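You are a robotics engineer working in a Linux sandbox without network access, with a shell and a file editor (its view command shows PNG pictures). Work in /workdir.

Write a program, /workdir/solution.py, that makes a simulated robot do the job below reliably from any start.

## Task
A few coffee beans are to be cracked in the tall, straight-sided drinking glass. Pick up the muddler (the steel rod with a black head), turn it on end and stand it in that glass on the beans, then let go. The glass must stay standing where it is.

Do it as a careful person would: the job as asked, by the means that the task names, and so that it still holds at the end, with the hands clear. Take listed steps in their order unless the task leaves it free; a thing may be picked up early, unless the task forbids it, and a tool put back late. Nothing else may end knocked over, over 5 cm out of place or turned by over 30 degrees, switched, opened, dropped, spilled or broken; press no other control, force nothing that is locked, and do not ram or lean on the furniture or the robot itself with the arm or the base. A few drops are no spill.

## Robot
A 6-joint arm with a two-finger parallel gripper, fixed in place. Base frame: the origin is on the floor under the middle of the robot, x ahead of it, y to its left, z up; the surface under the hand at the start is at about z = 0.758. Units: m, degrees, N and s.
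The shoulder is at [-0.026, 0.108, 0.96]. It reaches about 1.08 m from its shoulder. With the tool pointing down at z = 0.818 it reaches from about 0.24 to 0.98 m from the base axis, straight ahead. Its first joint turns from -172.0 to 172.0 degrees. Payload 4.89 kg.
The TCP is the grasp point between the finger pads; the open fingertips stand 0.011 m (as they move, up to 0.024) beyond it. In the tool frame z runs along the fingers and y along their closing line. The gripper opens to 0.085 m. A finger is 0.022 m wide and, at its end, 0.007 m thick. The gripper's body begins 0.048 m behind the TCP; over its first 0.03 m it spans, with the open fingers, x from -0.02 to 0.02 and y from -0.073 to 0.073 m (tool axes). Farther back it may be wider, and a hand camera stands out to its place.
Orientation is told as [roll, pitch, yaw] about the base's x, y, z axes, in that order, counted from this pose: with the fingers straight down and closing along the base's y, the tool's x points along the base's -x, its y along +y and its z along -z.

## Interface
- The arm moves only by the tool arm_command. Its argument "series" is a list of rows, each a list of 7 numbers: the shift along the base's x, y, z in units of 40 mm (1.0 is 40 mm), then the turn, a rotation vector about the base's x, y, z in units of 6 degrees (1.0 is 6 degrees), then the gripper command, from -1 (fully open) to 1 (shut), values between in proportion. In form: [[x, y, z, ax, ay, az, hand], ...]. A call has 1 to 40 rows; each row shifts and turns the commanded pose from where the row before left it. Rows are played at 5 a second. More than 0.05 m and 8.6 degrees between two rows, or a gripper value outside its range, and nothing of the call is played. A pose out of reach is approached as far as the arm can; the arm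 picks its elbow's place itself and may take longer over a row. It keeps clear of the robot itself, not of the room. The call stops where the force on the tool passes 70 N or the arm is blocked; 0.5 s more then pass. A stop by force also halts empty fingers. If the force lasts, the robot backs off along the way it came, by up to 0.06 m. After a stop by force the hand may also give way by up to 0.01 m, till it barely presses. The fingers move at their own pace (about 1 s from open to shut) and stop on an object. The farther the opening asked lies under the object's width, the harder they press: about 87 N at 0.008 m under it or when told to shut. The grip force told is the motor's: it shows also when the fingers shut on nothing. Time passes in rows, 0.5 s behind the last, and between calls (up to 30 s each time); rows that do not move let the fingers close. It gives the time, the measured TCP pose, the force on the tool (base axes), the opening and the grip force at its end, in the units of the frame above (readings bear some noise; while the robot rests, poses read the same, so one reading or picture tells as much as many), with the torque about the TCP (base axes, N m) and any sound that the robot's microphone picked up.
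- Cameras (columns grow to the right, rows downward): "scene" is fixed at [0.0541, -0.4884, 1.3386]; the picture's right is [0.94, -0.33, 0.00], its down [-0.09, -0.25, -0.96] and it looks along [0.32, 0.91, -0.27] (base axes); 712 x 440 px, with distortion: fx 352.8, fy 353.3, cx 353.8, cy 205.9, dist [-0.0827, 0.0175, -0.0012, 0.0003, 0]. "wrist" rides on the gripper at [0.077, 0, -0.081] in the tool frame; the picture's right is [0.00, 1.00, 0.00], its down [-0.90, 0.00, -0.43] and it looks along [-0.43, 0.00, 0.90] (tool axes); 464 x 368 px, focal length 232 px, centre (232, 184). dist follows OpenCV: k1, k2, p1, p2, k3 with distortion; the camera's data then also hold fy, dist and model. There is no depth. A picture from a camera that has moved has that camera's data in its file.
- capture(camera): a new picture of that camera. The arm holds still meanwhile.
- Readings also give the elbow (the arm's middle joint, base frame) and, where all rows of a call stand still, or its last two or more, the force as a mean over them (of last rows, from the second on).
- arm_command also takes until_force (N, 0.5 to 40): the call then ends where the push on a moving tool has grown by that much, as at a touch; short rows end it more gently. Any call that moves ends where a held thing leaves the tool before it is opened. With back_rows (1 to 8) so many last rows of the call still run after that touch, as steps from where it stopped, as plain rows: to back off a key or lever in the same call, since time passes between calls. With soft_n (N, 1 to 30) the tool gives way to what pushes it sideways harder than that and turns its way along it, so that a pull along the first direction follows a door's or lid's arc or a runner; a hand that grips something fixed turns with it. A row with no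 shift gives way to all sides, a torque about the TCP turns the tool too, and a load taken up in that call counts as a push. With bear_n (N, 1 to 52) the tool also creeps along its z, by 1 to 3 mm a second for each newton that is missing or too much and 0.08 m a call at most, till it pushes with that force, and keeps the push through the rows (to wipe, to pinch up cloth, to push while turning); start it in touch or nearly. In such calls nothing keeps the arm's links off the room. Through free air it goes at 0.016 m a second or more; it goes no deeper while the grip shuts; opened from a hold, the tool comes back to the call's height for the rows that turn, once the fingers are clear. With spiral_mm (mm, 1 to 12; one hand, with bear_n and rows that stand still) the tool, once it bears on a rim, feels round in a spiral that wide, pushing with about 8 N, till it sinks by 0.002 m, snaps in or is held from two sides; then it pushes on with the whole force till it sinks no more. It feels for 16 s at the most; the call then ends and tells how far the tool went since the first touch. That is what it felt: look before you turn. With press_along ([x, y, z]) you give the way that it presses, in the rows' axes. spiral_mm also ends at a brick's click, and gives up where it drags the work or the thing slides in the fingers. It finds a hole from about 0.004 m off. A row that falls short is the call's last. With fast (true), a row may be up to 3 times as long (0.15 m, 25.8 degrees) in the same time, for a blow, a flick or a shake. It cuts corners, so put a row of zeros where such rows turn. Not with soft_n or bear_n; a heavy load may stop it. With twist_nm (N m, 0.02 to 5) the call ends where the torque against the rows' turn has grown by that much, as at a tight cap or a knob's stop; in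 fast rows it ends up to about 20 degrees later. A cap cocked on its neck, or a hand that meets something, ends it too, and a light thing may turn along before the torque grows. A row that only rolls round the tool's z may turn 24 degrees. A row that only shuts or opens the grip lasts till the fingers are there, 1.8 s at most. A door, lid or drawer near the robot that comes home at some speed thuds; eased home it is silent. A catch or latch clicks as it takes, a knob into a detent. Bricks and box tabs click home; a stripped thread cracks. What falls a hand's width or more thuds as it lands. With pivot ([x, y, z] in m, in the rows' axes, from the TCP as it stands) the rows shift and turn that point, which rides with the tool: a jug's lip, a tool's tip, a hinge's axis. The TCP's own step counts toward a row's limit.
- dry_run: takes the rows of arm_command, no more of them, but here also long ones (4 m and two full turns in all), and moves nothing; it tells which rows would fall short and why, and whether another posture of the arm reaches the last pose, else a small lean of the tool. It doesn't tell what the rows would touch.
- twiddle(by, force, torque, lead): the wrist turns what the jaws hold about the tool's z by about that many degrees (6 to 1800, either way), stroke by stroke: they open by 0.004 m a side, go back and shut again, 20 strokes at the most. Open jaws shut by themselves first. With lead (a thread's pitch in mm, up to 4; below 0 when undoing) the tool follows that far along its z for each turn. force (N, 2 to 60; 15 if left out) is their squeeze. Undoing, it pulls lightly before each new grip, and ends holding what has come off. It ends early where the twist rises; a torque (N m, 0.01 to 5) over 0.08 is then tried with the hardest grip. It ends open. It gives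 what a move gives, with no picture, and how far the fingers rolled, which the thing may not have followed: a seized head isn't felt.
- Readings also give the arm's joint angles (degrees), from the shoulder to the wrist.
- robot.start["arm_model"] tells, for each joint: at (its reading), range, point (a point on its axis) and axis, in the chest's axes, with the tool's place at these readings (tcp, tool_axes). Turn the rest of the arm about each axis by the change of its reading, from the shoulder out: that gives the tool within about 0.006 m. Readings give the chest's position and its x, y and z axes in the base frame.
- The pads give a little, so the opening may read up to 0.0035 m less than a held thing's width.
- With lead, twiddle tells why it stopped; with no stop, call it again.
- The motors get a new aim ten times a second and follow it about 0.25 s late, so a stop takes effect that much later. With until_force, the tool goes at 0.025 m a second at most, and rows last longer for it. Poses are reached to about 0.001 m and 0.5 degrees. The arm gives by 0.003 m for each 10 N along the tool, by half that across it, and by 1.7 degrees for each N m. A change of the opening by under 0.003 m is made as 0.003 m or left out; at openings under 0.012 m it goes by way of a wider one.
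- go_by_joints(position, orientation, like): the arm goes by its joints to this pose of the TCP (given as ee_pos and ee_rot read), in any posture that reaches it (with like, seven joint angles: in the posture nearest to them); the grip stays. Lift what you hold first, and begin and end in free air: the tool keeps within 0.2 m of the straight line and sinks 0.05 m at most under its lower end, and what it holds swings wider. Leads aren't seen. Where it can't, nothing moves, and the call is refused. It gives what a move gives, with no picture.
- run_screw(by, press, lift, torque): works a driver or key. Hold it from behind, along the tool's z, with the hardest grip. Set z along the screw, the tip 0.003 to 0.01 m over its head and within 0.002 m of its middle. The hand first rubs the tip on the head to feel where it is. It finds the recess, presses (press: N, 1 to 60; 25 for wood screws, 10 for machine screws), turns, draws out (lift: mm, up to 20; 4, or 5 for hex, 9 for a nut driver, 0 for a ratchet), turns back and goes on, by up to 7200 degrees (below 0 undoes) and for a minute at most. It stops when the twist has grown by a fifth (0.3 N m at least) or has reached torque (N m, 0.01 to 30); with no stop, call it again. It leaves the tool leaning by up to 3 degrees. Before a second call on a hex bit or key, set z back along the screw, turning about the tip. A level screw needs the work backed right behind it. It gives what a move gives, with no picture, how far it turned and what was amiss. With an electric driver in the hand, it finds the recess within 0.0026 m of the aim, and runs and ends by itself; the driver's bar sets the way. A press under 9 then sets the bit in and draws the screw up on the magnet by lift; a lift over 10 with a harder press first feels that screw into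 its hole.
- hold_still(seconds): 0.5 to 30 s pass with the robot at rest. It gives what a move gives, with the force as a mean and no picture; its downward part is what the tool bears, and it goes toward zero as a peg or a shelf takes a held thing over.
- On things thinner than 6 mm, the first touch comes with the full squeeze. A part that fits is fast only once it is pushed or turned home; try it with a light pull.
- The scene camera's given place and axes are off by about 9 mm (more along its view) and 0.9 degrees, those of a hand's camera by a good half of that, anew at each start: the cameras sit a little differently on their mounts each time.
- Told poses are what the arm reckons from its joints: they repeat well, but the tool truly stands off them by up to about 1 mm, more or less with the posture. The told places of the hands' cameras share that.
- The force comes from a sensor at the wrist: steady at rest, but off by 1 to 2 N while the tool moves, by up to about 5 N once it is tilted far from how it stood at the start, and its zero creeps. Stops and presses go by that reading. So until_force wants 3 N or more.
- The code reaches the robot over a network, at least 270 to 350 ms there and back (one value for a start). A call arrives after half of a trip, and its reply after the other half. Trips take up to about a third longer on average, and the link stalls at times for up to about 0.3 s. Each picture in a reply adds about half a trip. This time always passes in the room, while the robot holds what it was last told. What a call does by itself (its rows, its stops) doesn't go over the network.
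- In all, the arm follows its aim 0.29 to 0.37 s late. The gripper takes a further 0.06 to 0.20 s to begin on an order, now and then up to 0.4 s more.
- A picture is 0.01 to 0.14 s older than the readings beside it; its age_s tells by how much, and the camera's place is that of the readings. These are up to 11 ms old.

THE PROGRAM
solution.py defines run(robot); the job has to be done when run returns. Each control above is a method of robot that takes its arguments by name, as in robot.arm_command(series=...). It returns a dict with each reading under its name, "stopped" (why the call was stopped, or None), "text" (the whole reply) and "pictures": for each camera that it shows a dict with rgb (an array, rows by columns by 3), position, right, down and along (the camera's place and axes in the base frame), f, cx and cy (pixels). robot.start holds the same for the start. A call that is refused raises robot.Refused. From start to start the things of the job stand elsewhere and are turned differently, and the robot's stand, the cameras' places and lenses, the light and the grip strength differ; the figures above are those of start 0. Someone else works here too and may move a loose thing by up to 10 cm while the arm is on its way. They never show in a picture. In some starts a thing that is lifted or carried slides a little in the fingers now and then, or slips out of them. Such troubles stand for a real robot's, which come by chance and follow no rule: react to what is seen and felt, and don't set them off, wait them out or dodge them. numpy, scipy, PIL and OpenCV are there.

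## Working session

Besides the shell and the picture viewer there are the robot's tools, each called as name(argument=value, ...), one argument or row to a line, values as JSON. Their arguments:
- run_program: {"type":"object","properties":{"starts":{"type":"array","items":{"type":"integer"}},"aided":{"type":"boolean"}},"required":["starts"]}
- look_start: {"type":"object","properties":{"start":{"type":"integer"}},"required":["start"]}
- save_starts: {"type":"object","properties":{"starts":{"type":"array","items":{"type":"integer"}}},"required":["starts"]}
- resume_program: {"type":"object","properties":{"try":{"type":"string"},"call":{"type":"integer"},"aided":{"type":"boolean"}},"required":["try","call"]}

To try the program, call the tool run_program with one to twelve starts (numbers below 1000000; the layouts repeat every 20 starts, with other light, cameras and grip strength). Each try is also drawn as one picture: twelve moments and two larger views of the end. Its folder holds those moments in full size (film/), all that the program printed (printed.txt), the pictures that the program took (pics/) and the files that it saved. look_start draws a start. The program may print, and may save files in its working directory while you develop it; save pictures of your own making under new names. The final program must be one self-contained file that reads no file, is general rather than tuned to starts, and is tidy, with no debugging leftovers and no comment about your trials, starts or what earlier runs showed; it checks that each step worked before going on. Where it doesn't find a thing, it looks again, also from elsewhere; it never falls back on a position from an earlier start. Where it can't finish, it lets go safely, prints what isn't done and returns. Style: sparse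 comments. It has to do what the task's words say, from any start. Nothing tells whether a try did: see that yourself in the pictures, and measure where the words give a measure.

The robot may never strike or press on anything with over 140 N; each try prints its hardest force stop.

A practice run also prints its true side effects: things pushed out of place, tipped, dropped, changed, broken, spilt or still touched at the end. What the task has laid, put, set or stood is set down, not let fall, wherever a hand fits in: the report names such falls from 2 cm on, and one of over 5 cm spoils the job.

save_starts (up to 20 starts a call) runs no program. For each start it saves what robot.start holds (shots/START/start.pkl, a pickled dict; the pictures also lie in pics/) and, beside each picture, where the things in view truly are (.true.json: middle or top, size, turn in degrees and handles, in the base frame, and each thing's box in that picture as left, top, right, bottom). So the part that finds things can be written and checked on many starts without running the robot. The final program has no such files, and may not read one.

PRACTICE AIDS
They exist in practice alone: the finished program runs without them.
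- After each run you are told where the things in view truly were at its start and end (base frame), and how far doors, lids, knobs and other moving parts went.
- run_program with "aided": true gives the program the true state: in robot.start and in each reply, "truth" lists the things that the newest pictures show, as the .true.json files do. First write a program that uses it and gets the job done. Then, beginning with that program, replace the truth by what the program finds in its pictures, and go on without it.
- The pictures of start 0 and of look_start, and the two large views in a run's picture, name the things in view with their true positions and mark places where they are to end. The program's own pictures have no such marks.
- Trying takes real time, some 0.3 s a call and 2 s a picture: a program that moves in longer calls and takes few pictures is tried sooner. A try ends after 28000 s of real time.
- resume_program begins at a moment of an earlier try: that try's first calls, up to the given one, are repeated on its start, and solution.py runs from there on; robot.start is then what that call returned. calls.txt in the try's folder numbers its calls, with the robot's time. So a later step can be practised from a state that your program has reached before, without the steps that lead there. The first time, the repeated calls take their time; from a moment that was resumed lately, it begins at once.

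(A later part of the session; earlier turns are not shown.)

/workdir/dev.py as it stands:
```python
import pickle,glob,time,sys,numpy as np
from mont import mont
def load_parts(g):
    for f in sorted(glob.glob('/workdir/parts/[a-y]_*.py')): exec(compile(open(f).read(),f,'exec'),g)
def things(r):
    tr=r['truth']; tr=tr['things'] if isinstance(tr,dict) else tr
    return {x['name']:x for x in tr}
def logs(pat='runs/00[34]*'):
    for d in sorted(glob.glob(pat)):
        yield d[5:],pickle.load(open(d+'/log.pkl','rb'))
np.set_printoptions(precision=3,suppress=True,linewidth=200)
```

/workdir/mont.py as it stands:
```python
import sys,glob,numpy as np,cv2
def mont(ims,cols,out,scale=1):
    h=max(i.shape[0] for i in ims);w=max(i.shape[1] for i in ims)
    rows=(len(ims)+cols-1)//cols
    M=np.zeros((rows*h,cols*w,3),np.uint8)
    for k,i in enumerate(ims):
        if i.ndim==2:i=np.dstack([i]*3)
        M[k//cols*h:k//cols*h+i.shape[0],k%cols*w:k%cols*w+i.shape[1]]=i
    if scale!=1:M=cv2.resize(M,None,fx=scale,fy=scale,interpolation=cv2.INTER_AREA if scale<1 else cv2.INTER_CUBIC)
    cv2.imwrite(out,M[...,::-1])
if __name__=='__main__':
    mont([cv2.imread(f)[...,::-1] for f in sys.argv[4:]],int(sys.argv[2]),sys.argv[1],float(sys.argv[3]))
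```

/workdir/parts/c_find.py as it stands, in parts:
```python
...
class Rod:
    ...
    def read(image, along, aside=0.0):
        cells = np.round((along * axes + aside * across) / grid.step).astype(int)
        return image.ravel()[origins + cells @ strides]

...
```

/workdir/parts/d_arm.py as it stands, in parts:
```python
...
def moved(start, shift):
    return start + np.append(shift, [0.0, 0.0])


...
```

run_program(
  starts=[110,118,106,114,121,122,123,125,127,128,131,132],
  aided=true,
)

```text
start 110: the program ran to its end; ended at 123 s after 54 calls; force stops 0; side effects: none; picture: runs/008_start110/film.png
truly, at the start (base frame, m): steel muddler middle [0.748, 0.556, 0.78], turned -66.0 degrees; serving glass top [0.788, 0.313, 0.781], turned -107.0 degrees; drawstring middle [0.456, 0.694, 0.775]; cloth bag middle [0.556, 0.7, 0.798]; tare button middle [0.41, 0.79, 0.784], slid to -0.0 (shut 0.0, open 0.001); round wooden board middle [0.607, 0.678, 0.78], turned -43.0 degrees
truly, at the end (base frame, m): steel muddler middle [0.776, 0.308, 0.889], turned -144.0 degrees; serving glass top [0.788, 0.313, 0.781], turned -107.0 degrees; tall glass middle [0.788, 0.313, 0.842], turned -107.0 degrees; filter lid middle [0.919, 0.474, 0.989], turned -43.0 degrees; coffee drip filter middle [0.919, 0.474, 0.933], turned -43.0 degrees; clear plastic cup middle [0.797, 0.481, 0.817], turned -23.0 degrees; filter plate middle [0.919, 0.474, 0.889], turned -43.0 degrees; measuring jug middle [0.901, 0.465, 0.826], turned -153.0 degrees; cork stopper middle [1.065, 0.429, 0.993], turned -43.0 degrees; blue-handled spoon middle [1.049, 0.179, 0.855], turned 137.0 degrees; syrup cap middle [0.979, 0.592, 0.946], turned -37.0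 degrees; long steel spoon middle [1.062, 0.138, 0.835], turned -43.0 degrees; grey plastic tub middle [0.999, 0.053, 0.828], turned -43.0 degrees
truly, parts that move: tare button slides from 0 (shut) to 1 (open) mm: -0 at the start, -0 to -0 on the way, -0 at the end
The muddler stands in the glass.

start 118: the program ran to its end; ended at 118 s after 53 calls; force stops 0; side effects: none; picture: runs/008_start118/film.png
truly, at the start (base frame, m): steel muddler middle [0.781, 0.497, 0.764], turned -70.0 degrees
truly, at the end (base frame, m): steel muddler middle [0.695, 0.331, 0.871], turned -126.0 degrees; tall glass middle [0.689, 0.322, 0.827], turned 128.0 degrees; clear plastic cup middle [0.825, 0.419, 0.801], turned -27.0 degrees; filter lid middle [0.945, 0.404, 0.974], turned -47.0 degrees; coffee drip filter middle [0.945, 0.404, 0.917], turned -47.0 degrees; filter plate middle [0.945, 0.404, 0.874], turned -47.0 degrees; measuring jug middle [0.927, 0.397, 0.811], turned -157.0 degrees
The muddler stands in the glass.

start 106: the program ran to its end; ended at 132 s after 55 calls; force stops 0; side effects: none; picture: runs/008_start106/film.png
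truly, at the start (base frame, m): steel muddler middle [0.76, 0.432, 0.78], turned -69.0 degrees; serving glass top [0.859, 0.104, 0.782], turned 56.0 degrees; tall glass middle [0.859, 0.104, 0.843], turned 56.0 degrees
truly, at the end (base frame, m): steel muddler middle [0.845, 0.102, 0.89], turned -150.0 degrees; serving glass top [0.859, 0.104, 0.782], turned 56.0 degrees; tall glass middle [0.859, 0.104, 0.843], turned 56.0 degrees; filter lid middle [0.926, 0.341, 0.989], turned -46.0 degrees; coffee drip filter middle [0.926, 0.341, 0.933], turned -46.0 degrees; filter plate middle [0.926, 0.341, 0.89], turned -46.0 degrees; blue-handled spoon middle [1.04, 0.039, 0.855], turned 134.0 degrees; clear plastic cup middle [0.805, 0.355, 0.817], turned -26.0 degrees; grey plastic tub middle [0.983, -0.084, 0.828], turned -46.0 degrees; cork stopper middle [1.069, 0.289, 0.994], turned -46.0 degrees; long steel spoon middle [1.05, -0.002, 0.836], turned -46.0 degrees; measuring jug middle [0.908, 0.333, 0.826], turned -156.0 degrees; green plastic spoon middle [1.058, 0.061, 0.845], turned 133.0 degrees; dish rack middle [1.058, -0.103, 0.84], turned -46.0 degrees; corked glass bottle middle [1.069, 0.289, 0.875], turned -46.0 degrees; syrup cap middle [0.992, 0.455, 0.947], turned -40.0 degrees
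truly, parts that move: swing stopper turns from 0 (shut) to 110 (open) degrees: 0 at the start, 0 to 0 on the way, 0 at the end; tare button slides from 0 (shut) to 1 (open) mm: -0 at the start, -0 to -0 on the way, -0 at the end
The muddler stands in the glass.

start 114: the program ran to its end; ended at 133 s after 53 calls; force stops 0; side effects: none; picture: runs/008_start114/film.png
truly, at the start (base frame, m): steel muddler middle [0.776, 0.508, 0.771], turned -65.0 degrees; serving glass top [0.593, 0.256, 0.772], turned 118.0 degrees
truly, at the end (base frame, m): steel muddler middle [0.579, 0.253, 0.881], turned -132.0 degrees; serving glass top [0.593, 0.256, 0.772], turned 117.0 degrees; tall glass middle [0.593, 0.256, 0.833], turned 117.0 degrees
The muddler stands in the glass.

start 121: the program ran to its end; ended at 122 s after 53 calls; force stops 0; side effects: none; picture: runs/008_start121/film.png
truly, at the start (base frame, m): steel muddler middle [0.786, 0.398, 0.768], turned -74.0 degrees; serving glass top [0.579, 0.226, 0.769], turned -127.0 degrees; tall glass middle [0.579, 0.226, 0.83], turned -127.0 degrees; drawstring middle [0.514, 0.572, 0.763]; cloth bag middle [0.614, 0.566, 0.786]
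truly, at the end (base frame, m): steel muddler middle [0.592, 0.226, 0.877], turned -131.0 degrees; serving glass top [0.579, 0.226, 0.769], turned -127.0 degrees; tall glass middle [0.579, 0.226, 0.83], turned -127.0 degrees; clear plastic cup middle [0.825, 0.318, 0.804], turned -31.0 degrees
The muddler stands in the glass.

start 122: the program ran to its end; ended at 126 s after 54 calls; force stops 0; side effects: none; picture: runs/008_start122/film.png
truly, at the start (base frame, m): steel muddler middle [0.767, 0.52, 0.782], turned -66.0 degrees; serving glass top [0.747, 0.147, 0.783], turned 148.0 degrees
truly, at the end (base frame, m): steel muddler middle [0.759, 0.153, 0.891], turned -155.0 degrees; serving glass top [0.747, 0.148, 0.783], turned 148.0 degrees; tall glass middle [0.747, 0.148, 0.844], turned 148.0 degrees; filter lid middle [0.937, 0.44, 0.991], turned -43.0 degrees; clear plastic cup middle [0.816, 0.446, 0.818], turned -23.0 degrees; coffee drip filter middle [0.937, 0.44, 0.934], turned -43.0 degrees
The muddler stands in the glass.

start 123: the program ran to its end; ended at 121 s after 55 calls; force stops 0; side effects: none; picture: runs/008_start123/film.png
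truly, at the start (base frame, m): steel muddler middle [0.792, 0.5, 0.768], turned -71.0 degrees; grey plastic tub middle [1.0, -0.023, 0.816], turned -48.0 degrees
truly, at the end (base frame, m): steel muddler middle [0.478, 0.325, 0.878], turned -128.0 degrees; tall glass middle [0.492, 0.33, 0.83], turned 124.0 degrees
The muddler stands in the glass.

start 125: the program ran to its end; ended at 131 s after 55 calls; force stops 0; side effects: none; picture: runs/008_start125/film.png
truly, at the start (base frame, m): steel muddler middle [0.721, 0.561, 0.766], turned -65.0 degrees; serving glass top [0.741, 0.287, 0.767], turned 128.0 degrees; drawstring middle [0.426, 0.691, 0.761]; cloth bag middle [0.526, 0.7, 0.784]; round wooden board middle [0.577, 0.679, 0.766], turned -42.0 degrees; tare button middle [0.377, 0.785, 0.77], slid to -0.0 (shut 0.0, open 0.001)
truly, at the end (base frame, m): steel muddler middle [0.729, 0.281, 0.876], turned -158.0 degrees; serving glass top [0.741, 0.287, 0.767], turned 128.0 degrees; tall glass middle [0.741, 0.287, 0.828], turned 128.0 degrees; filter lid middle [0.893, 0.483, 0.975], turned -42.0 degrees; clear plastic cup middle [0.772, 0.487, 0.803], turned -22.0 degrees; coffee drip filter middle [0.893, 0.483, 0.919], turned -42.0 degrees; filter plate middle [0.893, 0.483, 0.875], turned -42.0 degrees; measuring jug middle [0.876, 0.474, 0.812], turned -152.0 degrees; blue-handled spoon middle [1.031, 0.191, 0.841], turned 138.0 degrees; cork stopper middle [1.041, 0.442, 0.979], turned -42.0 degrees
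truly, parts that move: tare button slides from 0 (shut) to 1 (open) mm: -0 at the start, -0 to -0 on the way, -0 at the end
The muddler stands in the glass.

start 127: the program ran to its end; ended at 125 s after 53 calls; force stops 0; side effects: none; picture: runs/008_start127/film.png
truly, at the start (base frame, m): steel muddler middle [0.772, 0.398, 0.776], turned -73.0 degrees; serving glass top [0.704, 0.229, 0.777], turned -141.0 degrees; drawstring middle [0.497, 0.568, 0.771]
truly, at the end (base frame, m): steel muddler middle [0.714, 0.238, 0.885], turned -141.0 degrees; serving glass top [0.705, 0.23, 0.777], turned -141.0 degrees; tall glass middle [0.705, 0.23, 0.838], turned -141.0 degrees; clear plastic cup middle [0.812, 0.318, 0.813], turned -30.0 degrees; filter lid middle [0.931, 0.297, 0.985], turned -50.0 degrees; coffee drip filter middle [0.931, 0.297, 0.929], turned -50.0 degrees; filter plate middle [0.931, 0.297, 0.885], turned -50.0 degrees; measuring jug middle [0.913, 0.291, 0.822], turned -160.0 degrees; round wooden board middle [0.646, 0.535, 0.776], turned -50.0 degrees; cloth bag middle [0.598, 0.563, 0.794]
truly, parts that move: tare button slides from 0 (shut) to 1 (open) mm: -0 at the start, -0 to -0 on the way, -0 at the end
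The muddler stands in the glass.

start 128: the program ran to its end; ended at 127 s after 53 calls; force stops 0; side effects: none; picture: runs/008_start128/film.png
truly, at the start (base frame, m): steel muddler middle [0.729, 0.512, 0.77], turned -63.0 degrees; serving glass top [0.599, 0.303, 0.771], turned 56.0 degrees; tall glass middle [0.599, 0.303, 0.832], turned 56.0 degrees; clear plastic cup middle [0.783, 0.44, 0.807], turned -20.0 degrees; filter lid middle [0.904, 0.44, 0.979], turned -40.0 degrees; coffee drip filter middle [0.904, 0.44, 0.923], turned -40.0 degrees; filter plate middle [0.904, 0.44, 0.879], turned -40.0 degrees; measuring jug middle [0.887, 0.43, 0.816], turned -150.0 degrees
truly, at the end (base frame, m): steel muddler middle [0.611, 0.309, 0.879], turned -161.0 degrees; serving glass top [0.599, 0.303, 0.771], turned 56.0 degrees; tall glass middle [0.599, 0.303, 0.832], turned 56.0 degrees; clear plastic cup middle [0.783, 0.44, 0.807], turned -20.0 degrees; filter lid middle [0.904, 0.44, 0.979], turned -40.0 degrees
truly, parts that move: swing stopper turns from 0 (shut) to 110 (open) degrees: 0 at the start, 0 to 0 on the way, 0 at the end
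The muddler stands in the glass.

start 131: the program ran to its end; ended at 124 s after 55 calls; force stops 0; side effects: none; picture: runs/008_start131/film.png
truly, at the start (base frame, m): steel muddler middle [0.776, 0.381, 0.765], turned -71.0 degrees; serving glass top [0.673, 0.072, 0.766], turned -169.0 degrees; drawstring middle [0.497, 0.544, 0.76]; cloth bag middle [0.597, 0.541, 0.783]; tare button middle [0.46, 0.643, 0.769], slid to -0.0 (shut 0.0, open 0.001); round wooden board middle [0.646, 0.515, 0.765], turned -48.0 degrees; power button middle [0.419, 0.73, 0.769], slid to -0.0 (shut 0.0, open 0.001); milk frother middle [0.362, 0.75, 0.775], turned -26.0 degrees; kitchen scale middle [0.51, 0.72, 0.764], turned -65.0 degrees
truly, at the end (base frame, m): steel muddler middle [0.678, 0.083, 0.872], turned -144.0 degrees; serving glass top [0.673, 0.072, 0.766], turned -169.0 degrees; tall glass middle [0.673, 0.072, 0.827], turned -169.0 degrees; clear plastic cup middle [0.818, 0.303, 0.802], turned -28.0 degrees; filter lid middle [0.939, 0.285, 0.974], turned -48.0 degrees; coffee drip filter middle [0.939, 0.285, 0.918], turned -48.0 degrees
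truly, parts that move: tare button slides from 0 (shut) to 1 (open) mm: -0 at the start, -0 to -0 on the way, -0 at the end; power button slides from 0 (shut) to 1 (open) mm: -0 at the start, -0 to -0 on the way, -0 at the end
The muddler stands in the glass.

start 132: the program ran to its end; ended at 131 s after 57 calls; force stops 0; side effects: none; picture: runs/008_start132/film.png
truly, at the start (base frame, m): steel muddler middle [0.735, 0.426, 0.777], turned -72.0 degrees; tall glass middle [0.448, 0.298, 0.839], turned 58.0 degrees; drawstring middle [0.459, 0.592, 0.772]; cloth bag middle [0.559, 0.588, 0.795]; round wooden board middle [0.607, 0.561, 0.777], turned -49.0 degrees
truly, at the end (base frame, m): steel muddler middle [0.458, 0.305, 0.884], turned -137.0 degrees; tall glass middle [0.448, 0.298, 0.839], turned 58.0 degrees
truly, parts that move: tare button slides from 0 (shut) to 1 (open) mm: -0 at the start, -0 to -0 on the way, -0 at the end
The muddler stands in the glass.
```

```bash
cd /workdir && grep -E '^(stirs|stands|floor|rim|spot)' runs/008*/trace.txt | sed 's/runs.008_//; s/.trace.txt//' | awk -F: '{a[$1]=a[$1]" | "$2} END{for(k in a) print k,a[k]}' | sed 's/rim \[[^]]*\]/rim/g' | sort; cat runs/008_start110/trace.txt | cut -c1-200
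```

```text
start106  | spot [0.3992 0.3394 0.7818] -35.0 [0.1465 0.0619 0.1405] | rim 0.4345 | rim 0.4982 | floor 0.0043 | stirs 0.1269 | stirs 0.0265 | rim 0.6095 | stands 0.9234
start110  | spot [0.4961 0.2833 0.7804] -37.0 [0.1734 0.0423 0.1146] | rim 0.6357 | rim 0.6775 | floor 0.0069 | stirs 0.053 | rim 0.6516 | stands 0.9599
start114  | spot [0.452  0.1999 0.7701] 107.0 [0.0779 0.0482 0.0715] | rim 0.5976 | rim 0.6977 | floor 0.0065 | stirs 0.0499 | rim 0.749 | stands 0.7587
start118  | spot [0.4757 0.2401 0.7661] -30.0 [0.1439 0.0608 0.0713] | rim 0.5276 | rim 0.6917 | floor -0.0034 | stirs 0.0854 | rim 0.4298 | stands 0.8204
start121  | spot [0.407  0.1545 0.7683] 104.0 [0.0771 0.0467 0.1032] | rim 0.6212 | rim 0.7338 | floor 0.0005 | stirs 0.0306 | rim 0.6579 | stands 0.9152
start122  | spot [0.4984 0.1951 0.7813] 104.0 [0.0988 0.0388 0.1487] | rim 0.6309 | rim 0.6766 | floor 0.006 | stirs 0.0646 | rim 0.7516 | stands 0.8633
start123  | spot [0.4622 0.1789 0.7693] -16.0 [0.0729 0.0347 0.0725] | rim 0.6738 | rim 0.7369 | floor 0.0032 | stirs 0.2112 | stirs 0.0907 | rim 0.7382 | stands 0.7572
start125  | spot [0.4757 0.24   0.7677] 110.0 [0.1225 0.0457 0.1837] | rim 0.5549 | rim 0.7025 | floor 0.0048 | stirs 0.1383 | stirs 0.0666 | rim 0.6567 | stands 0.9703
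start127  | spot [0.4437 0.1708 0.7776] 104.0 [0.1202 0.0386 0.1836] | rim 0.5508 | rim 0.6522 | floor 0.0028 | stirs 0.0694 | rim 0.6295 | stands 0.8914
start128  | spot [0.4411 0.2199 0.7714] 110.0 [0.1104 0.0613 0.0948] | rim 0.6315 | rim 0.7587 | floor 0.007 | stirs 0.0239 | rim 0.7618 | stands 0.931
start131  | spot [0.4522 0.1506 0.7643] 101.0 [0.1242 0.0514 0.1233] | rim 0.3261 | rim 0.3796 | floor 0.003 | stirs 0.0602 | rim 0.3158 | stands 0.8123
start132  | spot [0.4335 0.1433 0.7768] -19.0 [0.0833 0.0549 0.0698] | rim 0.6288 | rim 0.6501 | floor 0.0055 | stirs 0.1658 | stirs 0.1147 | stirs 0.04 | rim 0.4816 | stands 0.8264
  move 12 3.2 [0.4496, 0.1573, 1.0875] [0.0, 7.9, 22.0] [0.8, 0.0, -1.0] 0.0851 0.1  
cap survey ([0.748, 0.556, 0.78], -66.0, 90) ([0.788, 0.313, 0.781], -107.0, None)
  move 9 6.4 [0.3187, 0.3314, 1.0874] [-0.1, 10.0, 22.0] [0.3, -0.4, -0.9] 0.0851 0.1  
cap survey ([0.748, 0.556, 0.78], -66.0, 90) ([0.788, 0.313, 0.781], -107.0, None)
  move 9 9.7 [0.4325, 0.3345, 1.0879] [-0.1, -10.0, 57.0] [-0.5, -0.6, -0.7] 0.0851 0.0  
cap survey ([0.748, 0.556, 0.78], -66.0, 90) ([0.788, 0.313, 0.781], -107.0, None)
  move 8 12.7 [0.598, 0.3102, 1.0876] [0.0, -17.9, 25.0] [-1.0, -0.4, -0.2] 0.0851 0.0  
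cap survey ([0.748, 0.556, 0.78], -66.0, 90) ([0.788, 0.313, 0.781], -107.0, None)
  move 11 16.3 [0.6606, 0.0206, 1.088] [0.0, -17.8, -8.0] [-0.4, -0.1, -0.6] 0.0851 0.0  
cap survey ([0.748, 0.556, 0.78], -66.0, 90) ([0.788, 0.313, 0.781], -107.0, None)
  move 9 19.5 [0.5408, -0.0168, 1.0878] [0.0, 7.8, 23.1] [-0.1, -0.2, -1.6] 0.0851 0.0  
cap survey ([0.748, 0.556, 0.78], -66.0, 90) ([0.788, 0.313, 0.781], -107.0, None)
table [ 0.0046  0.0011 -0.0046 -0.0037  0.0029  0.007 ] 0.7679 1058
glass [0.787  0.313  0.7679] 0.5389 0.9095
  move 12 27.6 [0.6953, 0.2739, 1.0573] [-0.1, -20.5, 23.2] [-1.1, -0.1, -0.8] 0.0851 0.1  
cap confirm_glass ([0.748, 0.556, 0.78], -66.0, 90) ([0.788, 0.313, 0.781], -107.0, None)
glass [0.7865 0.3135 0.7679] 0.7024 0.7801
rods [(0.38, array([0.8295, 0.6063])), (0.54, array([0.7546, 0.5619])), (0.97, array([0.7574, 0.56  ])), (0.97, array([0.7466, 0.5579])), (0.51, array([1.0441, 0.1176])), (0.42, array([0.9493, 0.0834]
  move 8 31.1 [0.6346, 0.4673, 1.0574] [-0.2, -20.3, 39.1] [-0.6, -1.2, -0.5] 0.0851 0.1  
cap confirm_rod ([0.748, 0.556, 0.78], -66.0, 90) ([0.788, 0.313, 0.781], -107.0, None)
rod 0.9707 [0.7466 0.5549 0.7804]
cup [0.7981 0.4825 0.7679] 0.4448
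spot [0.4961 0.2833 0.7804] -37.0 [0.1734 0.0423 0.1146]
grip [(0.17229788903626705, -0.058, -8.0, 0.0), (0.14344229808428038, -0.058, -24.0, 0.0), (0.11788661911628243, -0.035, -24.0, 0.0)]
  move 11 35.9 [0.6959, 0.5347, 0.911] [0.0, -8.2, 24.4] [-1.0, -0.5, -0.7] 0.0424 0.0  
cap look_closely ([0.748, 0.556, 0.78], -66.0, 90) ([0.788, 0.313, 0.781], -107.0, None)
rod 0.9645 [0.7536 0.5565 0.7804]
carry 0.07 [-0.2125 -0.0569  0.      0.      0.    ]
  move 4 38.2 [0.6969, 0.5342, 0.8458] [0.0, -8.2, 24.4] [-0.7, -1.3, -0.8] 0.0424 0.0  
  move 23 42.7 [0.697, 0.5345, 0.7908] [0.0, -8.1, 24.4] [-0.4, -0.1, -0.6] 0.0424 0.2 stopped in row 18: the force on the tool changed by as much as was asked; the commanded pose now lies on the r 
touch -0.0004
  move 1 43.8 [0.6967, 0.5343, 0.7928] [0.0, -8.2, 23.8] [-1.0, -0.6, -1.0] 0.0424 0.0  
  move 1 46.2 [0.6967, 0.5343, 0.7929] [0.0, -8.2, 23.9] [-0.8, -0.5, -0.8] 0.0232 33.0  
  move 27 52.5 [0.4504, 0.3184, 0.8331] [0.1, -8.1, -37.2] [-0.9, -0.2, -1.7] 0.0232 33.4  
  move 13 56.1 [0.4501, 0.3187, 0.7944] [0.0, -7.8, -37.2] [-0.3, -0.2, -1.6] 0.0232 20.4  
  move 1 57.6 [0.4501, 0.3187, 0.7944] [0.0, -7.8, -37.2] [-0.6, -0.2, -0.5] 0.0304 0.1  
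  move 1 59.2 [0.4501, 0.3187, 0.7943] [0.0, -7.8, -37.2] [-0.4, -0.5, -0.2] 0.0524 0.0  
  move 21 64.3 [0.695, 0.2742, 1.0577] [0.0, -20.3, 22.9] [-0.9, -1.1, -0.8] 0.0524 0.0  
cap confirm_glass ([0.495, 0.284, 0.78], -127.0, 90) ([0.788, 0.313, 0.781], -107.0, None)
glass [0.787  0.3135 0.7679] 0.7824 0.7758
  move 10 67.8 [0.4126, 0.2292, 1.0578] [0.0, -14.8, 32.6] [-0.6, -1.1, -1.5] 0.0524 0.0  
cap confirm_rod ([0.495, 0.284, 0.78], -127.0, 90) ([0.788, 0.313, 0.781], -107.0, None)
rod 0.9317 [0.4918 0.2884 0.7804]
cup [0.7181 0.0799 0.7679] 0.2535
  move 18 72.9 [0.5292, 0.2635, 0.9209] [-0.1, 15.2, -36.6] [-0.3, -1.1, -0.6] 0.0524 0.1  
cap look_closely ([0.495, 0.284, 0.78], -127.0, 90) ([0.788, 0.313, 0.781], -107.0, None)
rod 0.964 [0.4898 0.2884 0.7804]
cap look_closely ([0.495, 0.284, 0.78], -127.0, 90) ([0.788, 0.313, 0.781], -107.0, None)
rod 0.9642 [0.4898 0.2884 0.7804]
  move 9 76.6 [0.555, 0.2384, 0.8426] [-0.9, 59.9, -38.7] [3.2, 0.5, -0.9] 0.0524 0.0  
  move 23 80.9 [0.5548, 0.2382, 0.7873] [-0.7, 59.9, -38.5] [2.7, 0.0, -0.6] 0.0524 0.1 stopped in row 17: the force on the tool changed by as much as was asked; the commanded pose now lies on the r 
touch 0.0001
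  move 1 82.0 [0.5543, 0.2374, 0.7896] [0.2, 60.0, -37.7] [2.5, 0.0, -1.7] 0.0524 0.0  
  move 1 84.0 [0.5543, 0.2374, 0.7895] [0.1, 60.0, -37.8] [2.8, 0.1, -1.1] 0.0239 32.5  
  move 26 90.1 [0.5543, 0.2377, 1.0151] [-0.3, -30.0, -37.7] [-1.3, -0.8, -2.1] 0.0239 32.7  
  move 18 94.6 [0.6745, 0.3358, 1.1479] [-0.1, -29.9, 23.5] [-1.9, -1.3, -1.9] 0.0239 33.1  
cap aim_over_glass ([0.683, 0.339, 1.072], -144.0, 0) ([0.788, 0.313, 0.781], -107.0, None)
glass [0.7875 0.313  0.7679] 0.8343 0.7277
held 1.0886 [-6.  0.] 0.874
  move 6 97.4 [0.7787, 0.3093, 1.1275] [-0.1, -31.0, 23.4] [-1.0, -1.9, -2.0] 0.0239 32.2  
cap centre_in_rim ([0.788, 0.312, 1.051], -144.0, 1) ([0.788, 0.313, 0.781], -107.0, None)
rim [0.7865 0.313  0.7679] 0.6357
held 1.1459 [-4.  -0.5] 0.8209
  move 1 99.1 [0.7772, 0.309, 1.119] [-0.1, -30.9, 23.4] [-0.9, -0.9, -2.1] 0.0239 32.6  
  move 14 102.8 [0.7774, 0.3097, 1.0595] [-0.1, -31.0, 23.4] [-0.4, -1.7, -1.0] 0.0239 32.8  
cap centre_in_rim ([0.788, 0.313, 0.983], -144.0, 1) ([0.788, 0.313, 0.781], -107.0, None)
rim [0.7875 0.313  0.7679] 0.6775
held 0.4011 [-2.   0.5] 0.8754
  move 1 104.5 [0.7786, 0.3086, 1.0615] [-0.1, -30.2, 23.4] [-1.2, -1.3, -2.0] 0.0239 32.5  
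  move 40 111.4 [0.7784, 0.3085, 0.9664] [-0.1, -30.3, 23.4] [-1.5, -1.9, -0.6] 0.0239 32.7 stopped in row 30: the force on the tool changed by as much as was asked; the commanded pose now lies on the
floor 0.0069
  move 1 113.2 [0.7786, 0.3086, 0.9654] [-0.1, -30.3, 23.4] [-1.1, -1.5, -0.4] 0.03 0.0  
  move 1 115.1 [0.7786, 0.3086, 0.9654] [-0.1, -30.3, 23.4] [-1.2, -1.9, -0.3] 0.0847 0.0  
  move 5 117.1 [0.7367, 0.291, 1.0435] [-0.1, -30.3, 23.4] [-1.8, -1.6, 0.0] 0.0851 0.2  
  move 4 118.8 [0.6955, 0.2736, 1.0574] [0.0, -28.7, 23.4] [-1.3, -0.8, -0.9] 0.0851 0.1  
cap is_done ([0.776, 0.308, 0.889], -144.0, 10) ([0.788, 0.313, 0.781], -107.0, None)
  hold 122.1 [-0.8, -1.1, -1.1] 0.0851
cap view_at_rest ([0.776, 0.308, 0.889], -144.0, 10) ([0.788, 0.313, 0.781], -107.0, None)
stirs 0.053
rim [0.7875 0.313  0.7679] 0.6516
stands 0.9599
```

View /workdir/runs/008_start110/film.png

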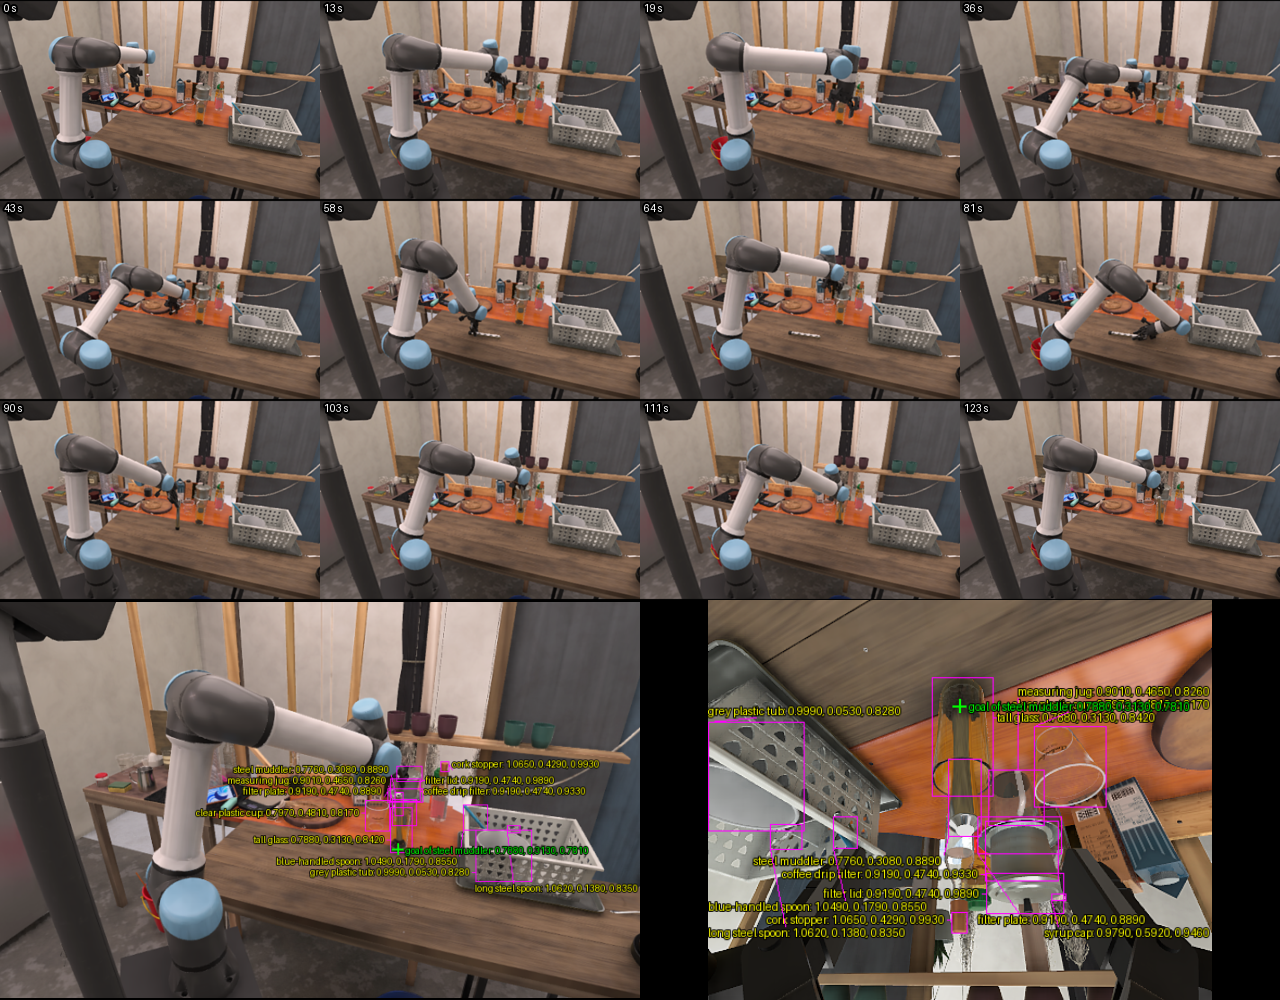

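```bash
cd /workdir && cat > summ.py <<'EOF'
from dev import *
import os,re
for d,log in logs('runs/'+sys.argv[1]+'*'):
    first={}; moved={}
    for tag,r,_ in log:
        if tag=='note' or not r.get('truth'): continue
        for n,t in things(r).items():
            p=np.array(t.get('centre') or t.get('top'))
            if n in first and n!='steel muddler' and np.linalg.norm(p-first[n])>0.003 and n not in moved: moved[n]=(tag,(p-first[n]).round(3).tolist())
            first.setdefault(n,p)
    held=[(round(a[1],1),round(a[2][0]),round(a[3],2)) for tag,a,_ in log if tag=='note' and a[0]=='held']
    tr=open('runs/'+d+'/trace.txt').read()
    pr=open('runs/'+d+'/printed.txt').read().replace('The muddler stands in the glass.','OK').replace('\n',' ')
    print(d,moved or '',' '.join('%g/%g/%g'%h for h in held),'fl',re.findall(r'floor (\S+)',tr),'st',re.findall(r'stands (\S+)',tr),set(re.findall(r"\{'([^']*)'",tr)) or '',pr[:400])
EOF
python3 summ.py '00[5-8]'
```

```text
005_start13  -1.9/8/0.67 -2.2/10/0.6 -3.3/15/0.62 fl ['-0.0143'] st ['0.9027']  OK 
005_start15 {'coffee drip filter': ('look_closely', [0.022, -0.028, 0.0]), 'filter plate': ('look_closely', [0.017, -0.024, -0.001]), 'filter lid': ('look_closely', [0.019, -0.026, 0.0])} -2.6/11/0.64 -1.8/8/0.6 -2.2/9/0.61 fl ['-0.0079'] st ['0.8929']  OK 
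006_start10 {'blue-handled spoon': ('confirm_glass', [0.003, 0.001, 0.0]), 'grey plastic tub': ('confirm_glass', [0.003, 0.001, 0.0]), 'long steel spoon': ('confirm_glass', [0.005, 0.0, 0.0])}  fl [] st [] {'the wrist leant on something, up to 13 N', 'the wrist leant on something, up to 82 N', 'the wrist leant on something, up to 5 N', 'the wrist leant on something, up to 14 N', 'the wrist leant on something, up to 78 N', 'the wrist leant on something, up to 81 N', 'the wrist leant on something, up to 21 N', 'the wrist leant on something, up to 10 N', 'the wrist leant on something, up to 22 N', 'hardest press of base, trunk or arm so far', 'the wrist leant on something, up to 80 N'} Trying again: the fingers met something above the table. Trying again: the fingers missed the muddler. Trying again: the fingers missed the muddler. Trying again: the fingers missed the muddler. Trying again: the fingers missed the muddler. Trying again: the fingers missed the muddler. Trying again: the fingers missed the muddler. Trying again: the fingers missed the muddler. Trying again: the fin
006_start12  -1.4/7/0.68 -1.1/6/0.67 -1.7/7/0.64 fl ['-0.0067'] st ['0.8863']  OK 
006_start14 {'serving glass': ('is_done', [-0.003, -0.007, 0.0]), 'tall glass': ('is_done', [-0.003, -0.007, 0.0])} -1.4/5/0.65 -2.3/9/0.65 -1.6/5/0.66 fl ['-0.005'] st ['0.7934']  OK 
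006_start16  -4.2/9/0.62 -3.8/7/0.61 -4.2/9/0.59 fl ['-0.0076'] st ['0.8548']  OK 
006_start17 {'plastic tumbler': ('look_closely', [-0.063, 0.078, 0.0])} -2/8/0.66 -1.9/8/0.62 -1.8/7/0.6 fl ['-0.0061'] st ['0.8338']  OK 
006_start18 {'grey plastic tub': ('look_closely', [0.004, 0.0, 0.0]), 'blue-handled spoon': ('look_closely', [0.005, -0.001, 0.0]), 'long steel spoon': ('look_closely', [0.001, 0.003, -0.002]), 'plastic tumbler': ('centre_in_rim', [0.068, -0.073, 0.0]), 'carton cap': ('centre_in_rim', [-0.059, 0.038, -0.015])} -22.3/2/0.83 -21.1/-4/0.6 -22.2/3/0.8 -19.1/-13/0.51 fl ['0.0142', '0.0132'] st ['0.8384'] {'the wrist leant on something, up to 26 N', 'the wrist leant on something, up to 76 N', 'the wrist leant on something, up to 54 N', 'the wrist leant on something, up to 81 N', 'the wrist leant on something, up to 21 N', 'the wrist leant on something, up to 24 N', 'hardest press of base, trunk or arm so far', 'the wrist leant on something, up to 30 N', 'the wrist leant on something, up to 80 N'} Trying again: the fingers met something above the table. Trying again: the fingers missed the muddler. Trying again: the fingers missed the muddler. Trying again: the fingers missed the muddler. Trying again: the fingers missed the muddler. Trying again: the fingers missed the muddler. OK 
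006_start19  -1.7/8/0.7 -2.1/9/0.63 -1.5/7/0.66 fl ['-0.0087'] st ['0.7661']  OK 
006_start20 {'plastic tumbler': ('look_closely', [-0.063, 0.079, 0.0])} -1/3/0.7 -2/9/0.6 -2/9/0.67 fl ['-0.0093'] st ['0.9024']  OK 
006_start23  -3.1/16/0.61 -2.4/12/0.53 -3.5/19/0.52 fl ['-0.0193'] st ['0.7312'] {'the wrist leant on something, up to 29 N'} OK 
006_start24 {'carton cap': ('confirm_rod', [0.06, -0.035, 0.015])} -2.3/7/0.68 -2.3/8/0.68 -2.6/9/0.66 fl ['-0.0087'] st ['0.8883'] {'the wrist leant on something, up to 7 N'} OK 
006_start29  -2.3/11/0.7 -3.5/17/0.71 -2.5/11/0.61 fl ['-0.0109'] st ['0.9245']  OK 
006_start6 {'plastic tumbler': ('confirm_rod', [0.069, -0.073, 0.0])} -1.5/9/0.72 -2.6/15/0.51 -1.5/8/0.69 -2.6/15/0.5 -1.5/8/0.69 -2.3/11/0.52 -0.9/5/0.69 -2.4/12/0.52 -1.8/6/0.72 -3.4/15/0.51 -2/7/0.68 -3.3/15/0.5 -1.3/6/0.73 -3.4/17/0.52 -1.5/6/0.7 -3.5/18/0.5 -1.7/7/0.72 -2.9/13/0.51 -1.5/6/0.7 -3.2/15/0.52 -1.3/6/0.7 -3/14/0.54 -1.6/6/0.71 -3/15/0.53 -1.5/5/0.72 -3.3/17/0.53 -1.5/7/0.71 -3.5/18/0.51 -1.5/8/0.73 -2.9/15/0.52 -1.7/8/0.71 -3.2/17/0.51 -1.9/8/0.73 -3.4/17/0.51 -1.4/6/0.71 -3.3/15/0.52 -1.3/8/0.7 -2.9/16/0.51 -1.3/6/0.68 -3.3/18/0.51 -1.8/8/0.71 -3.5/17/0.52 -1.8/7/0.67 -3.4/17/0.51 fl [] st []  Trying again: the muddler's head could not be lined up with the glass. Trying again: the muddler's head could not be lined up with the glass. Trying again: the muddler's head could not be lined up with the glass. Trying again: the muddler's head could not be lined up with the glass. Trying again: the muddler's head could not be lined up with the glass. Trying again: the muddler's head could not beTraceback (most recent call last):
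  File "/workdir/summ.py", line 3, in <module>
    for d,log in logs('runs/'+sys.argv[1]+'*'):
                 ~~~~^^^^^^^^^^^^^^^^^^^^^^^^^
  File "/workdir/dev.py", line 10, in logs
    yield d[5:],pickle.load(open(d+'/log.pkl','rb'))
                            ~~~~^^^^^^^^^^^^^^^^^^^
FileNotFoundError: [Errno 2] No such file or directory: 'runs/007_start14/log.pkl'
```

run_program(
  starts=[5000,7304,12009,23413,34515,45616,56717,67819,78903,89006,91210,123412],
  aided=true,
)

```text
start 5000: the program ran to its end; ended at 128 s after 55 calls; force stops 0; side effects: none; picture: runs/009_start5000/film.png
truly, at the start (base frame, m): steel muddler middle [0.783, 0.42, 0.771], turned -74.0 degrees; serving glass top [0.747, -0.039, 0.772], turned -160.0 degrees; tall glass middle [0.747, -0.039, 0.833], turned -160.0 degrees
truly, at the end (base frame, m): steel muddler middle [0.736, -0.039, 0.878], turned 175.0 degrees; serving glass top [0.747, -0.039, 0.772], turned -160.0 degrees; tall glass middle [0.747, -0.039, 0.833], turned -160.0 degrees; grey plastic tub middle [0.962, -0.113, 0.819], turned -51.0 degrees; blue-handled spoon middle [1.029, 0.005, 0.846], turned 129.0 degrees; long steel spoon middle [1.036, -0.037, 0.826], turned -51.0 degrees
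truly, parts that move: wire clasp turns from 0 (shut) to 100 (open) degrees: -0 at the start, -0 to -0 on the way, -0 at the end
The muddler stands in the glass.

start 7304: the program ran to its end; ended at 135 s after 63 calls; force stops 0; side effects: none; picture: runs/009_start7304/film.png
truly, at the start (base frame, m): steel muddler middle [0.762, 0.475, 0.767], turned -68.0 degrees; tall glass middle [0.482, 0.324, 0.83], turned -100.0 degrees; clear plastic cup middle [0.809, 0.399, 0.804], turned -25.0 degrees; filter lid middle [0.93, 0.389, 0.976], turned -45.0 degrees; coffee drip filter middle [0.93, 0.389, 0.92], turned -45.0 degrees; filter plate middle [0.93, 0.389, 0.877], turned -45.0 degrees; measuring jug middle [0.912, 0.381, 0.813], turned -155.0 degrees
truly, at the end (base frame, m): steel muddler middle [0.469, 0.323, 0.877], turned -141.0 degrees; tall glass middle [0.482, 0.324, 0.83], turned -100.0 degrees
truly, parts that move: tare button slides from 0 (shut) to 1 (open) mm: -0 at the start, -0 to -0 on the way, -0 at the end
The muddler stands in the glass.

start 12009: the program ran to its end; ended at 130 s after 55 calls; force stops 0; side effects: none; picture: runs/009_start12009/film.png
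truly, at the start (base frame, m): steel muddler middle [0.793, 0.493, 0.775], turned -66.0 degrees; serving glass top [0.843, 0.18, 0.776], turned -14.0 degrees; tall glass middle [0.843, 0.18, 0.837], turned -14.0 degrees
truly, at the end (base frame, m): steel muddler middle [0.831, 0.178, 0.882], turned -152.0 degrees; serving glass top [0.843, 0.18, 0.776], turned -14.0 degrees; tall glass middle [0.843, 0.18, 0.837], turned -14.0 degrees; filter lid middle [0.964, 0.413, 0.984], turned -43.0 degrees; coffee drip filter middle [0.964, 0.413, 0.928], turned -43.0 degrees; clear plastic cup middle [0.843, 0.419, 0.812], turned -23.0 degrees; filter plate middle [0.964, 0.413, 0.884], turned -43.0 degrees; blue-handled spoon middle [1.096, 0.118, 0.85], turned 137.0 degrees; measuring jug middle [0.947, 0.404, 0.821], turned -153.0 degrees; grey plastic tub middle [1.047, -0.008, 0.823], turned -43.0 degrees; cork stopper middle [1.111, 0.369, 0.988], turned -43.0 degrees
The muddler stands in the glass.

start 23413: the program ran to its end; ended at 127 s after 57 calls; force stops 0; side effects: none; picture: runs/009_start23413/film.png
truly, at the start (base frame, m): steel muddler middle [0.717, 0.566, 0.777], turned -62.0 degrees; serving glass top [0.656, 0.242, 0.778], turned -73.0 degrees; tall glass middle [0.656, 0.242, 0.839], turned -73.0 degrees
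truly, at the end (base frame, m): steel muddler middle [0.645, 0.237, 0.884], turned -124.0 degrees; serving glass top [0.656, 0.243, 0.778], turned -73.0 degrees; tall glass middle [0.656, 0.243, 0.839], turned -73.0 degrees; clear plastic cup middle [0.771, 0.495, 0.813], turned -19.0 degrees; filter lid middle [0.892, 0.496, 0.986], turned -39.0 degrees
The muddler stands in the glass.

start 34515: the program ran to its end; ended at 132 s after 55 calls; force stops 0; side effects: none; picture: runs/009_start34515/film.png
truly, at the start (base frame, m): steel muddler middle [0.76, 0.513, 0.77], turned -64.0 degrees; serving glass top [0.537, 0.375, 0.772], turned -10.0 degrees; tall glass middle [0.537, 0.375, 0.833], turned -10.0 degrees; drawstring middle [0.461, 0.637, 0.765]; tare button middle [0.411, 0.73, 0.774], slid to -0.0 (shut 0.0, open 0.001); cloth bag middle [0.561, 0.648, 0.788]; milk frother middle [0.3, 0.823, 0.78], turned -18.0 degrees; power button middle [0.359, 0.811, 0.774], slid to -0.0 (shut 0.0, open 0.001); round wooden board middle [0.613, 0.628, 0.77], turned -41.0 degrees; frother button middle [0.309, 0.835, 0.793], slid to -0.0 (shut 0.0, open 0.001)
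truly, at the end (base frame, m): steel muddler middle [0.548, 0.384, 0.877], turned -113.0 degrees; serving glass top [0.538, 0.376, 0.772], turned -10.0 degrees; tall glass middle [0.538, 0.376, 0.833], turned -10.0 degrees; drawstring middle [0.461, 0.637, 0.765]; cloth bag middle [0.561, 0.648, 0.788]
truly, parts that move: tare button slides from 0 (shut) to 1 (open) mm: -0 at the start, -0 to -0 on the way, -0 at the end; power button slides from 0 (shut) to 1 (open) mm: -0 at the start, -0 to -0 on the way, -0 at the end; frother button slides from 0 (shut) to 1 (open) mm: -0 at the start, -0 to -0 on the way, -0 at the end; wire clasp turns from 0 (shut) to 100 (open) degrees: -0 at the start, -0 to -0 on the way, -0 at the end; swing stopper turns from 0 (shut) to 110 (open) degrees: 0 at the start, 0 to 0 on the way, 0 at the end
The muddler stands in the glass.

start 45616: the program ran to its end; ended at 129 s after 55 calls; force stops 0; side effects: none; picture: runs/009_start45616/film.png
truly, at the start (base frame, m): steel muddler middle [0.744, 0.584, 0.782], turned -65.0 degrees; serving glass top [0.772, 0.174, 0.784], turned 97.0 degrees; tall glass middle [0.772, 0.174, 0.845], turned 97.0 degrees; grey plastic tub middle [1.009, 0.088, 0.831], turned -42.0 degrees
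truly, at the end (base frame, m): steel muddler middle [0.781, 0.181, 0.889], turned -154.0 degrees; serving glass top [0.772, 0.174, 0.784], turned 97.0 degrees; tall glass middle [0.772, 0.174, 0.845], turned 97.0 degrees; grey plastic tub middle [1.009, 0.088, 0.831], turned -42.0 degrees; blue-handled spoon middle [1.056, 0.215, 0.857], turned 138.0 degrees; filter lid middle [0.917, 0.507, 0.991], turned -42.0 degrees; long steel spoon middle [1.069, 0.176, 0.838], turned -42.0 degrees
The muddler stands in the glass.

start 56717: the program ran to its end; ended at 121 s after 53 calls; force stops 0; side effects: none; picture: runs/009_start56717/film.png
truly, at the start (base frame, m): steel muddler middle [0.815, 0.368, 0.772], turned -74.0 degrees; serving glass top [0.793, -0.028, 0.773], turned -5.0 degrees; drawstring middle [0.544, 0.544, 0.767]
truly, at the end (base frame, m): steel muddler middle [0.783, -0.038, 0.881], turned 177.0 degrees; serving glass top [0.793, -0.028, 0.773], turned -5.0 degrees; tall glass middle [0.793, -0.028, 0.834], turned -5.0 degrees; filter lid middle [0.973, 0.264, 0.981], turned -51.0 degrees; grey plastic tub middle [0.995, -0.165, 0.82], turned -51.0 degrees; blue-handled spoon middle [1.062, -0.047, 0.847], turned 129.0 degrees; coffee drip filter middle [0.973, 0.264, 0.925], turned -51.0 degrees; clear plastic cup middle [0.853, 0.287, 0.809], turned -31.0 degrees; filter plate middle [0.973, 0.264, 0.881], turned -51.0 degrees; long steel spoon middle [1.069, -0.088, 0.827], turned -51.0 degrees
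truly, parts that move: tare button slides from 0 (shut) to 1 (open) mm: -0 at the start, -0 to -0 on the way, -0 at the end
The muddler stands in the glass.

start 67819: the program ran to its end; ended at 129 s after 53 calls; force stops 0; side effects: none; picture: runs/009_start67819/film.png
truly, at the start (base frame, m): steel muddler middle [0.808, 0.482, 0.78], turned -70.0 degrees; serving glass top [0.759, 0.061, 0.782], turned -66.0 degrees; drawstring middle [0.524, 0.636, 0.775]; tare button middle [0.484, 0.734, 0.784], slid to -0.0 (shut 0.0, open 0.001); cloth bag middle [0.624, 0.636, 0.798]
truly, at the end (base frame, m): steel muddler middle [0.772, 0.057, 0.887], turned -168.0 degrees; serving glass top [0.76, 0.061, 0.782], turned -66.0 degrees; tall glass middle [0.76, 0.061, 0.843], turned -66.0 degrees; grey plastic tub middle [1.028, -0.036, 0.828], turned -47.0 degrees
truly, parts that move: tare button slides from 0 (shut) to 1 (open) mm: -0 at the start, -0 to -0 on the way, -0 at the end
The muddler stands in the glass.

start 78903: the program ran to its end; ended at 121 s after 53 calls; force stops 0; side effects: none; picture: runs/009_start78903/film.png
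truly, at the start (base frame, m): steel muddler middle [0.792, 0.5, 0.768], turned -71.0 degrees; serving glass top [0.492, 0.33, 0.769], turned 124.0 degrees; tall glass middle [0.492, 0.33, 0.83], turned 124.0 degrees
truly, at the end (base frame, m): steel muddler middle [0.483, 0.32, 0.877], turned -133.0 degrees; serving glass top [0.492, 0.33, 0.769], turned 124.0 degrees; tall glass middle [0.492, 0.33, 0.83], turned 124.0 degrees
The muddler stands in the glass.

start 89006: the program ran to its end; ended at 132 s after 57 calls; force stops 0; side effects: none; picture: runs/009_start89006/film.png
truly, at the start (base frame, m): steel muddler middle [0.76, 0.432, 0.78], turned -69.0 degrees; serving glass top [0.859, 0.104, 0.782], turned 56.0 degrees; drawstring middle [0.476, 0.585, 0.775]; tare button middle [0.435, 0.683, 0.784], slid to -0.0 (shut 0.0, open 0.001); cloth bag middle [0.576, 0.586, 0.798]; power button middle [0.392, 0.768, 0.784], slid to -0.0 (shut 0.0, open 0.001); milk frother middle [0.334, 0.786, 0.79], turned -24.0 degrees; frother button middle [0.345, 0.798, 0.803], slid to -0.0 (shut 0.0, open 0.001); round wooden board middle [0.626, 0.561, 0.78], turned -47.0 degrees; kitchen scale middle [0.483, 0.761, 0.78], turned -63.0 degrees
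truly, at the end (base frame, m): steel muddler middle [0.855, 0.116, 0.89], turned -162.0 degrees; serving glass top [0.859, 0.104, 0.782], turned 56.0 degrees; tall glass middle [0.859, 0.104, 0.843], turned 56.0 degrees; filter lid middle [0.926, 0.341, 0.989], turned -47.0 degrees; coffee drip filter middle [0.926, 0.341, 0.933], turned -47.0 degrees; filter plate middle [0.926, 0.341, 0.89], turned -47.0 degrees; blue-handled spoon middle [1.04, 0.039, 0.855], turned 133.0 degrees; clear plastic cup middle [0.805, 0.354, 0.817], turned -27.0 degrees; grey plastic tub middle [0.983, -0.085, 0.828], turned -47.0 degrees; cork stopper middle [1.069, 0.288, 0.994], turned -47.0 degrees; long steel spoon middle [1.05, -0.002, 0.836], turned -47.0 degrees; measuring jug middle [0.908, 0.333, 0.826], turned -157.0 degrees; green plastic spoon middle [1.058, 0.061, 0.845], turned 133.0 degrees; dish rack middle [1.058, -0.104, 0.84], turned -47.0 degrees; corked glass bottle middle [1.069, 0.288, 0.875], turned -47.0 degrees; syrup cap middle [0.992, 0.455, 0.947], turned -41.0 degrees
truly, parts that move: tare button slides from 0 (shut) to 1 (open) mm: -0 at the start, -0 to -0 on the way, -0 at the end; power button slides from 0 (shut) to 1 (open) mm: -0 at the start, -0 to -0 on the way, -0 at the end; frother button slides from 0 (shut) to 1 (open) mm: -0 at the start, -0 to -0 on the way, -0 at the end
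The muddler stands in the glass.

start 91210: the program ran to its end; ended at 127 s after 55 calls; force stops 0; side effects: none; picture: runs/009_start91210/film.png
truly, at the start (base frame, m): steel muddler middle [0.748, 0.556, 0.78], turned -66.0 degrees; serving glass top [0.788, 0.313, 0.781], turned -107.0 degrees; tall glass middle [0.788, 0.313, 0.842], turned -107.0 degrees
truly, at the end (base frame, m): steel muddler middle [0.8, 0.317, 0.887], turned -158.0 degrees; serving glass top [0.789, 0.313, 0.781], turned -107.0 degrees; tall glass middle [0.789, 0.313, 0.842], turned -107.0 degrees; filter lid middle [0.919, 0.474, 0.989], turned -43.0 degrees; coffee drip filter middle [0.919, 0.474, 0.933], turned -43.0 degrees; clear plastic cup middle [0.797, 0.481, 0.817], turned -23.0 degrees; filter plate middle [0.919, 0.474, 0.889], turned -43.0 degrees; measuring jug middle [0.901, 0.465, 0.826], turned -153.0 degrees; cork stopper middle [1.065, 0.429, 0.993], turned -43.0 degrees; blue-handled spoon middle [1.049, 0.179, 0.855], turned 137.0 degrees; long steel spoon middle [1.062, 0.138, 0.835], turned -43.0 degrees; grey plastic tub middle [0.999, 0.053, 0.828], turned -43.0 degrees
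The muddler stands in the glass.

start 123412: the program ran to its end; ended at 125 s after 53 calls; force stops 0; side effects: none; picture: runs/009_start123412/film.png
truly, at the start (base frame, m): steel muddler middle [0.735, 0.426, 0.777], turned -72.0 degrees; tall glass middle [0.448, 0.298, 0.839], turned 58.0 degrees; cloth bag middle [0.559, 0.588, 0.795]; round wooden board middle [0.607, 0.561, 0.777], turned -49.0 degrees; drawstring middle [0.459, 0.592, 0.772]; clear plastic cup middle [0.777, 0.346, 0.814], turned -29.0 degrees; tare button middle [0.423, 0.692, 0.781], slid to -0.0 (shut 0.0, open 0.001); carton cap middle [0.853, 0.568, 0.943], turned -29.0 degrees; filter lid middle [0.896, 0.327, 0.986], turned -49.0 degrees; coffee drip filter middle [0.896, 0.327, 0.93], turned -49.0 degrees; filter plate middle [0.896, 0.327, 0.886], turned -49.0 degrees; condensed milk carton middle [0.854, 0.57, 0.865], turned -29.0 degrees; carton cap middle [0.91, 0.528, 0.959], turned -31.0 degrees; kitchen scale middle [0.474, 0.768, 0.776], turned -66.0 degrees; measuring jug middle [0.878, 0.32, 0.823], turned -159.0 degrees; wire clasp middle [0.646, 0.802, 0.919], turned to -0.0 degrees (shut 0.0, open 100.0)
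truly, at the end (base frame, m): steel muddler middle [0.458, 0.294, 0.884], turned -113.0 degrees; tall glass middle [0.448, 0.298, 0.839], turned 58.0 degrees
truly, parts that move: tare button slides from 0 (shut) to 1 (open) mm: -0 at the start, -0 to -0 on the way, -0 at the end; wire clasp turns from 0 (shut) to 100 (open) degrees: -0 at the start, -0 to -0 on the way, -0 at the end
The muddler stands in the glass.
```

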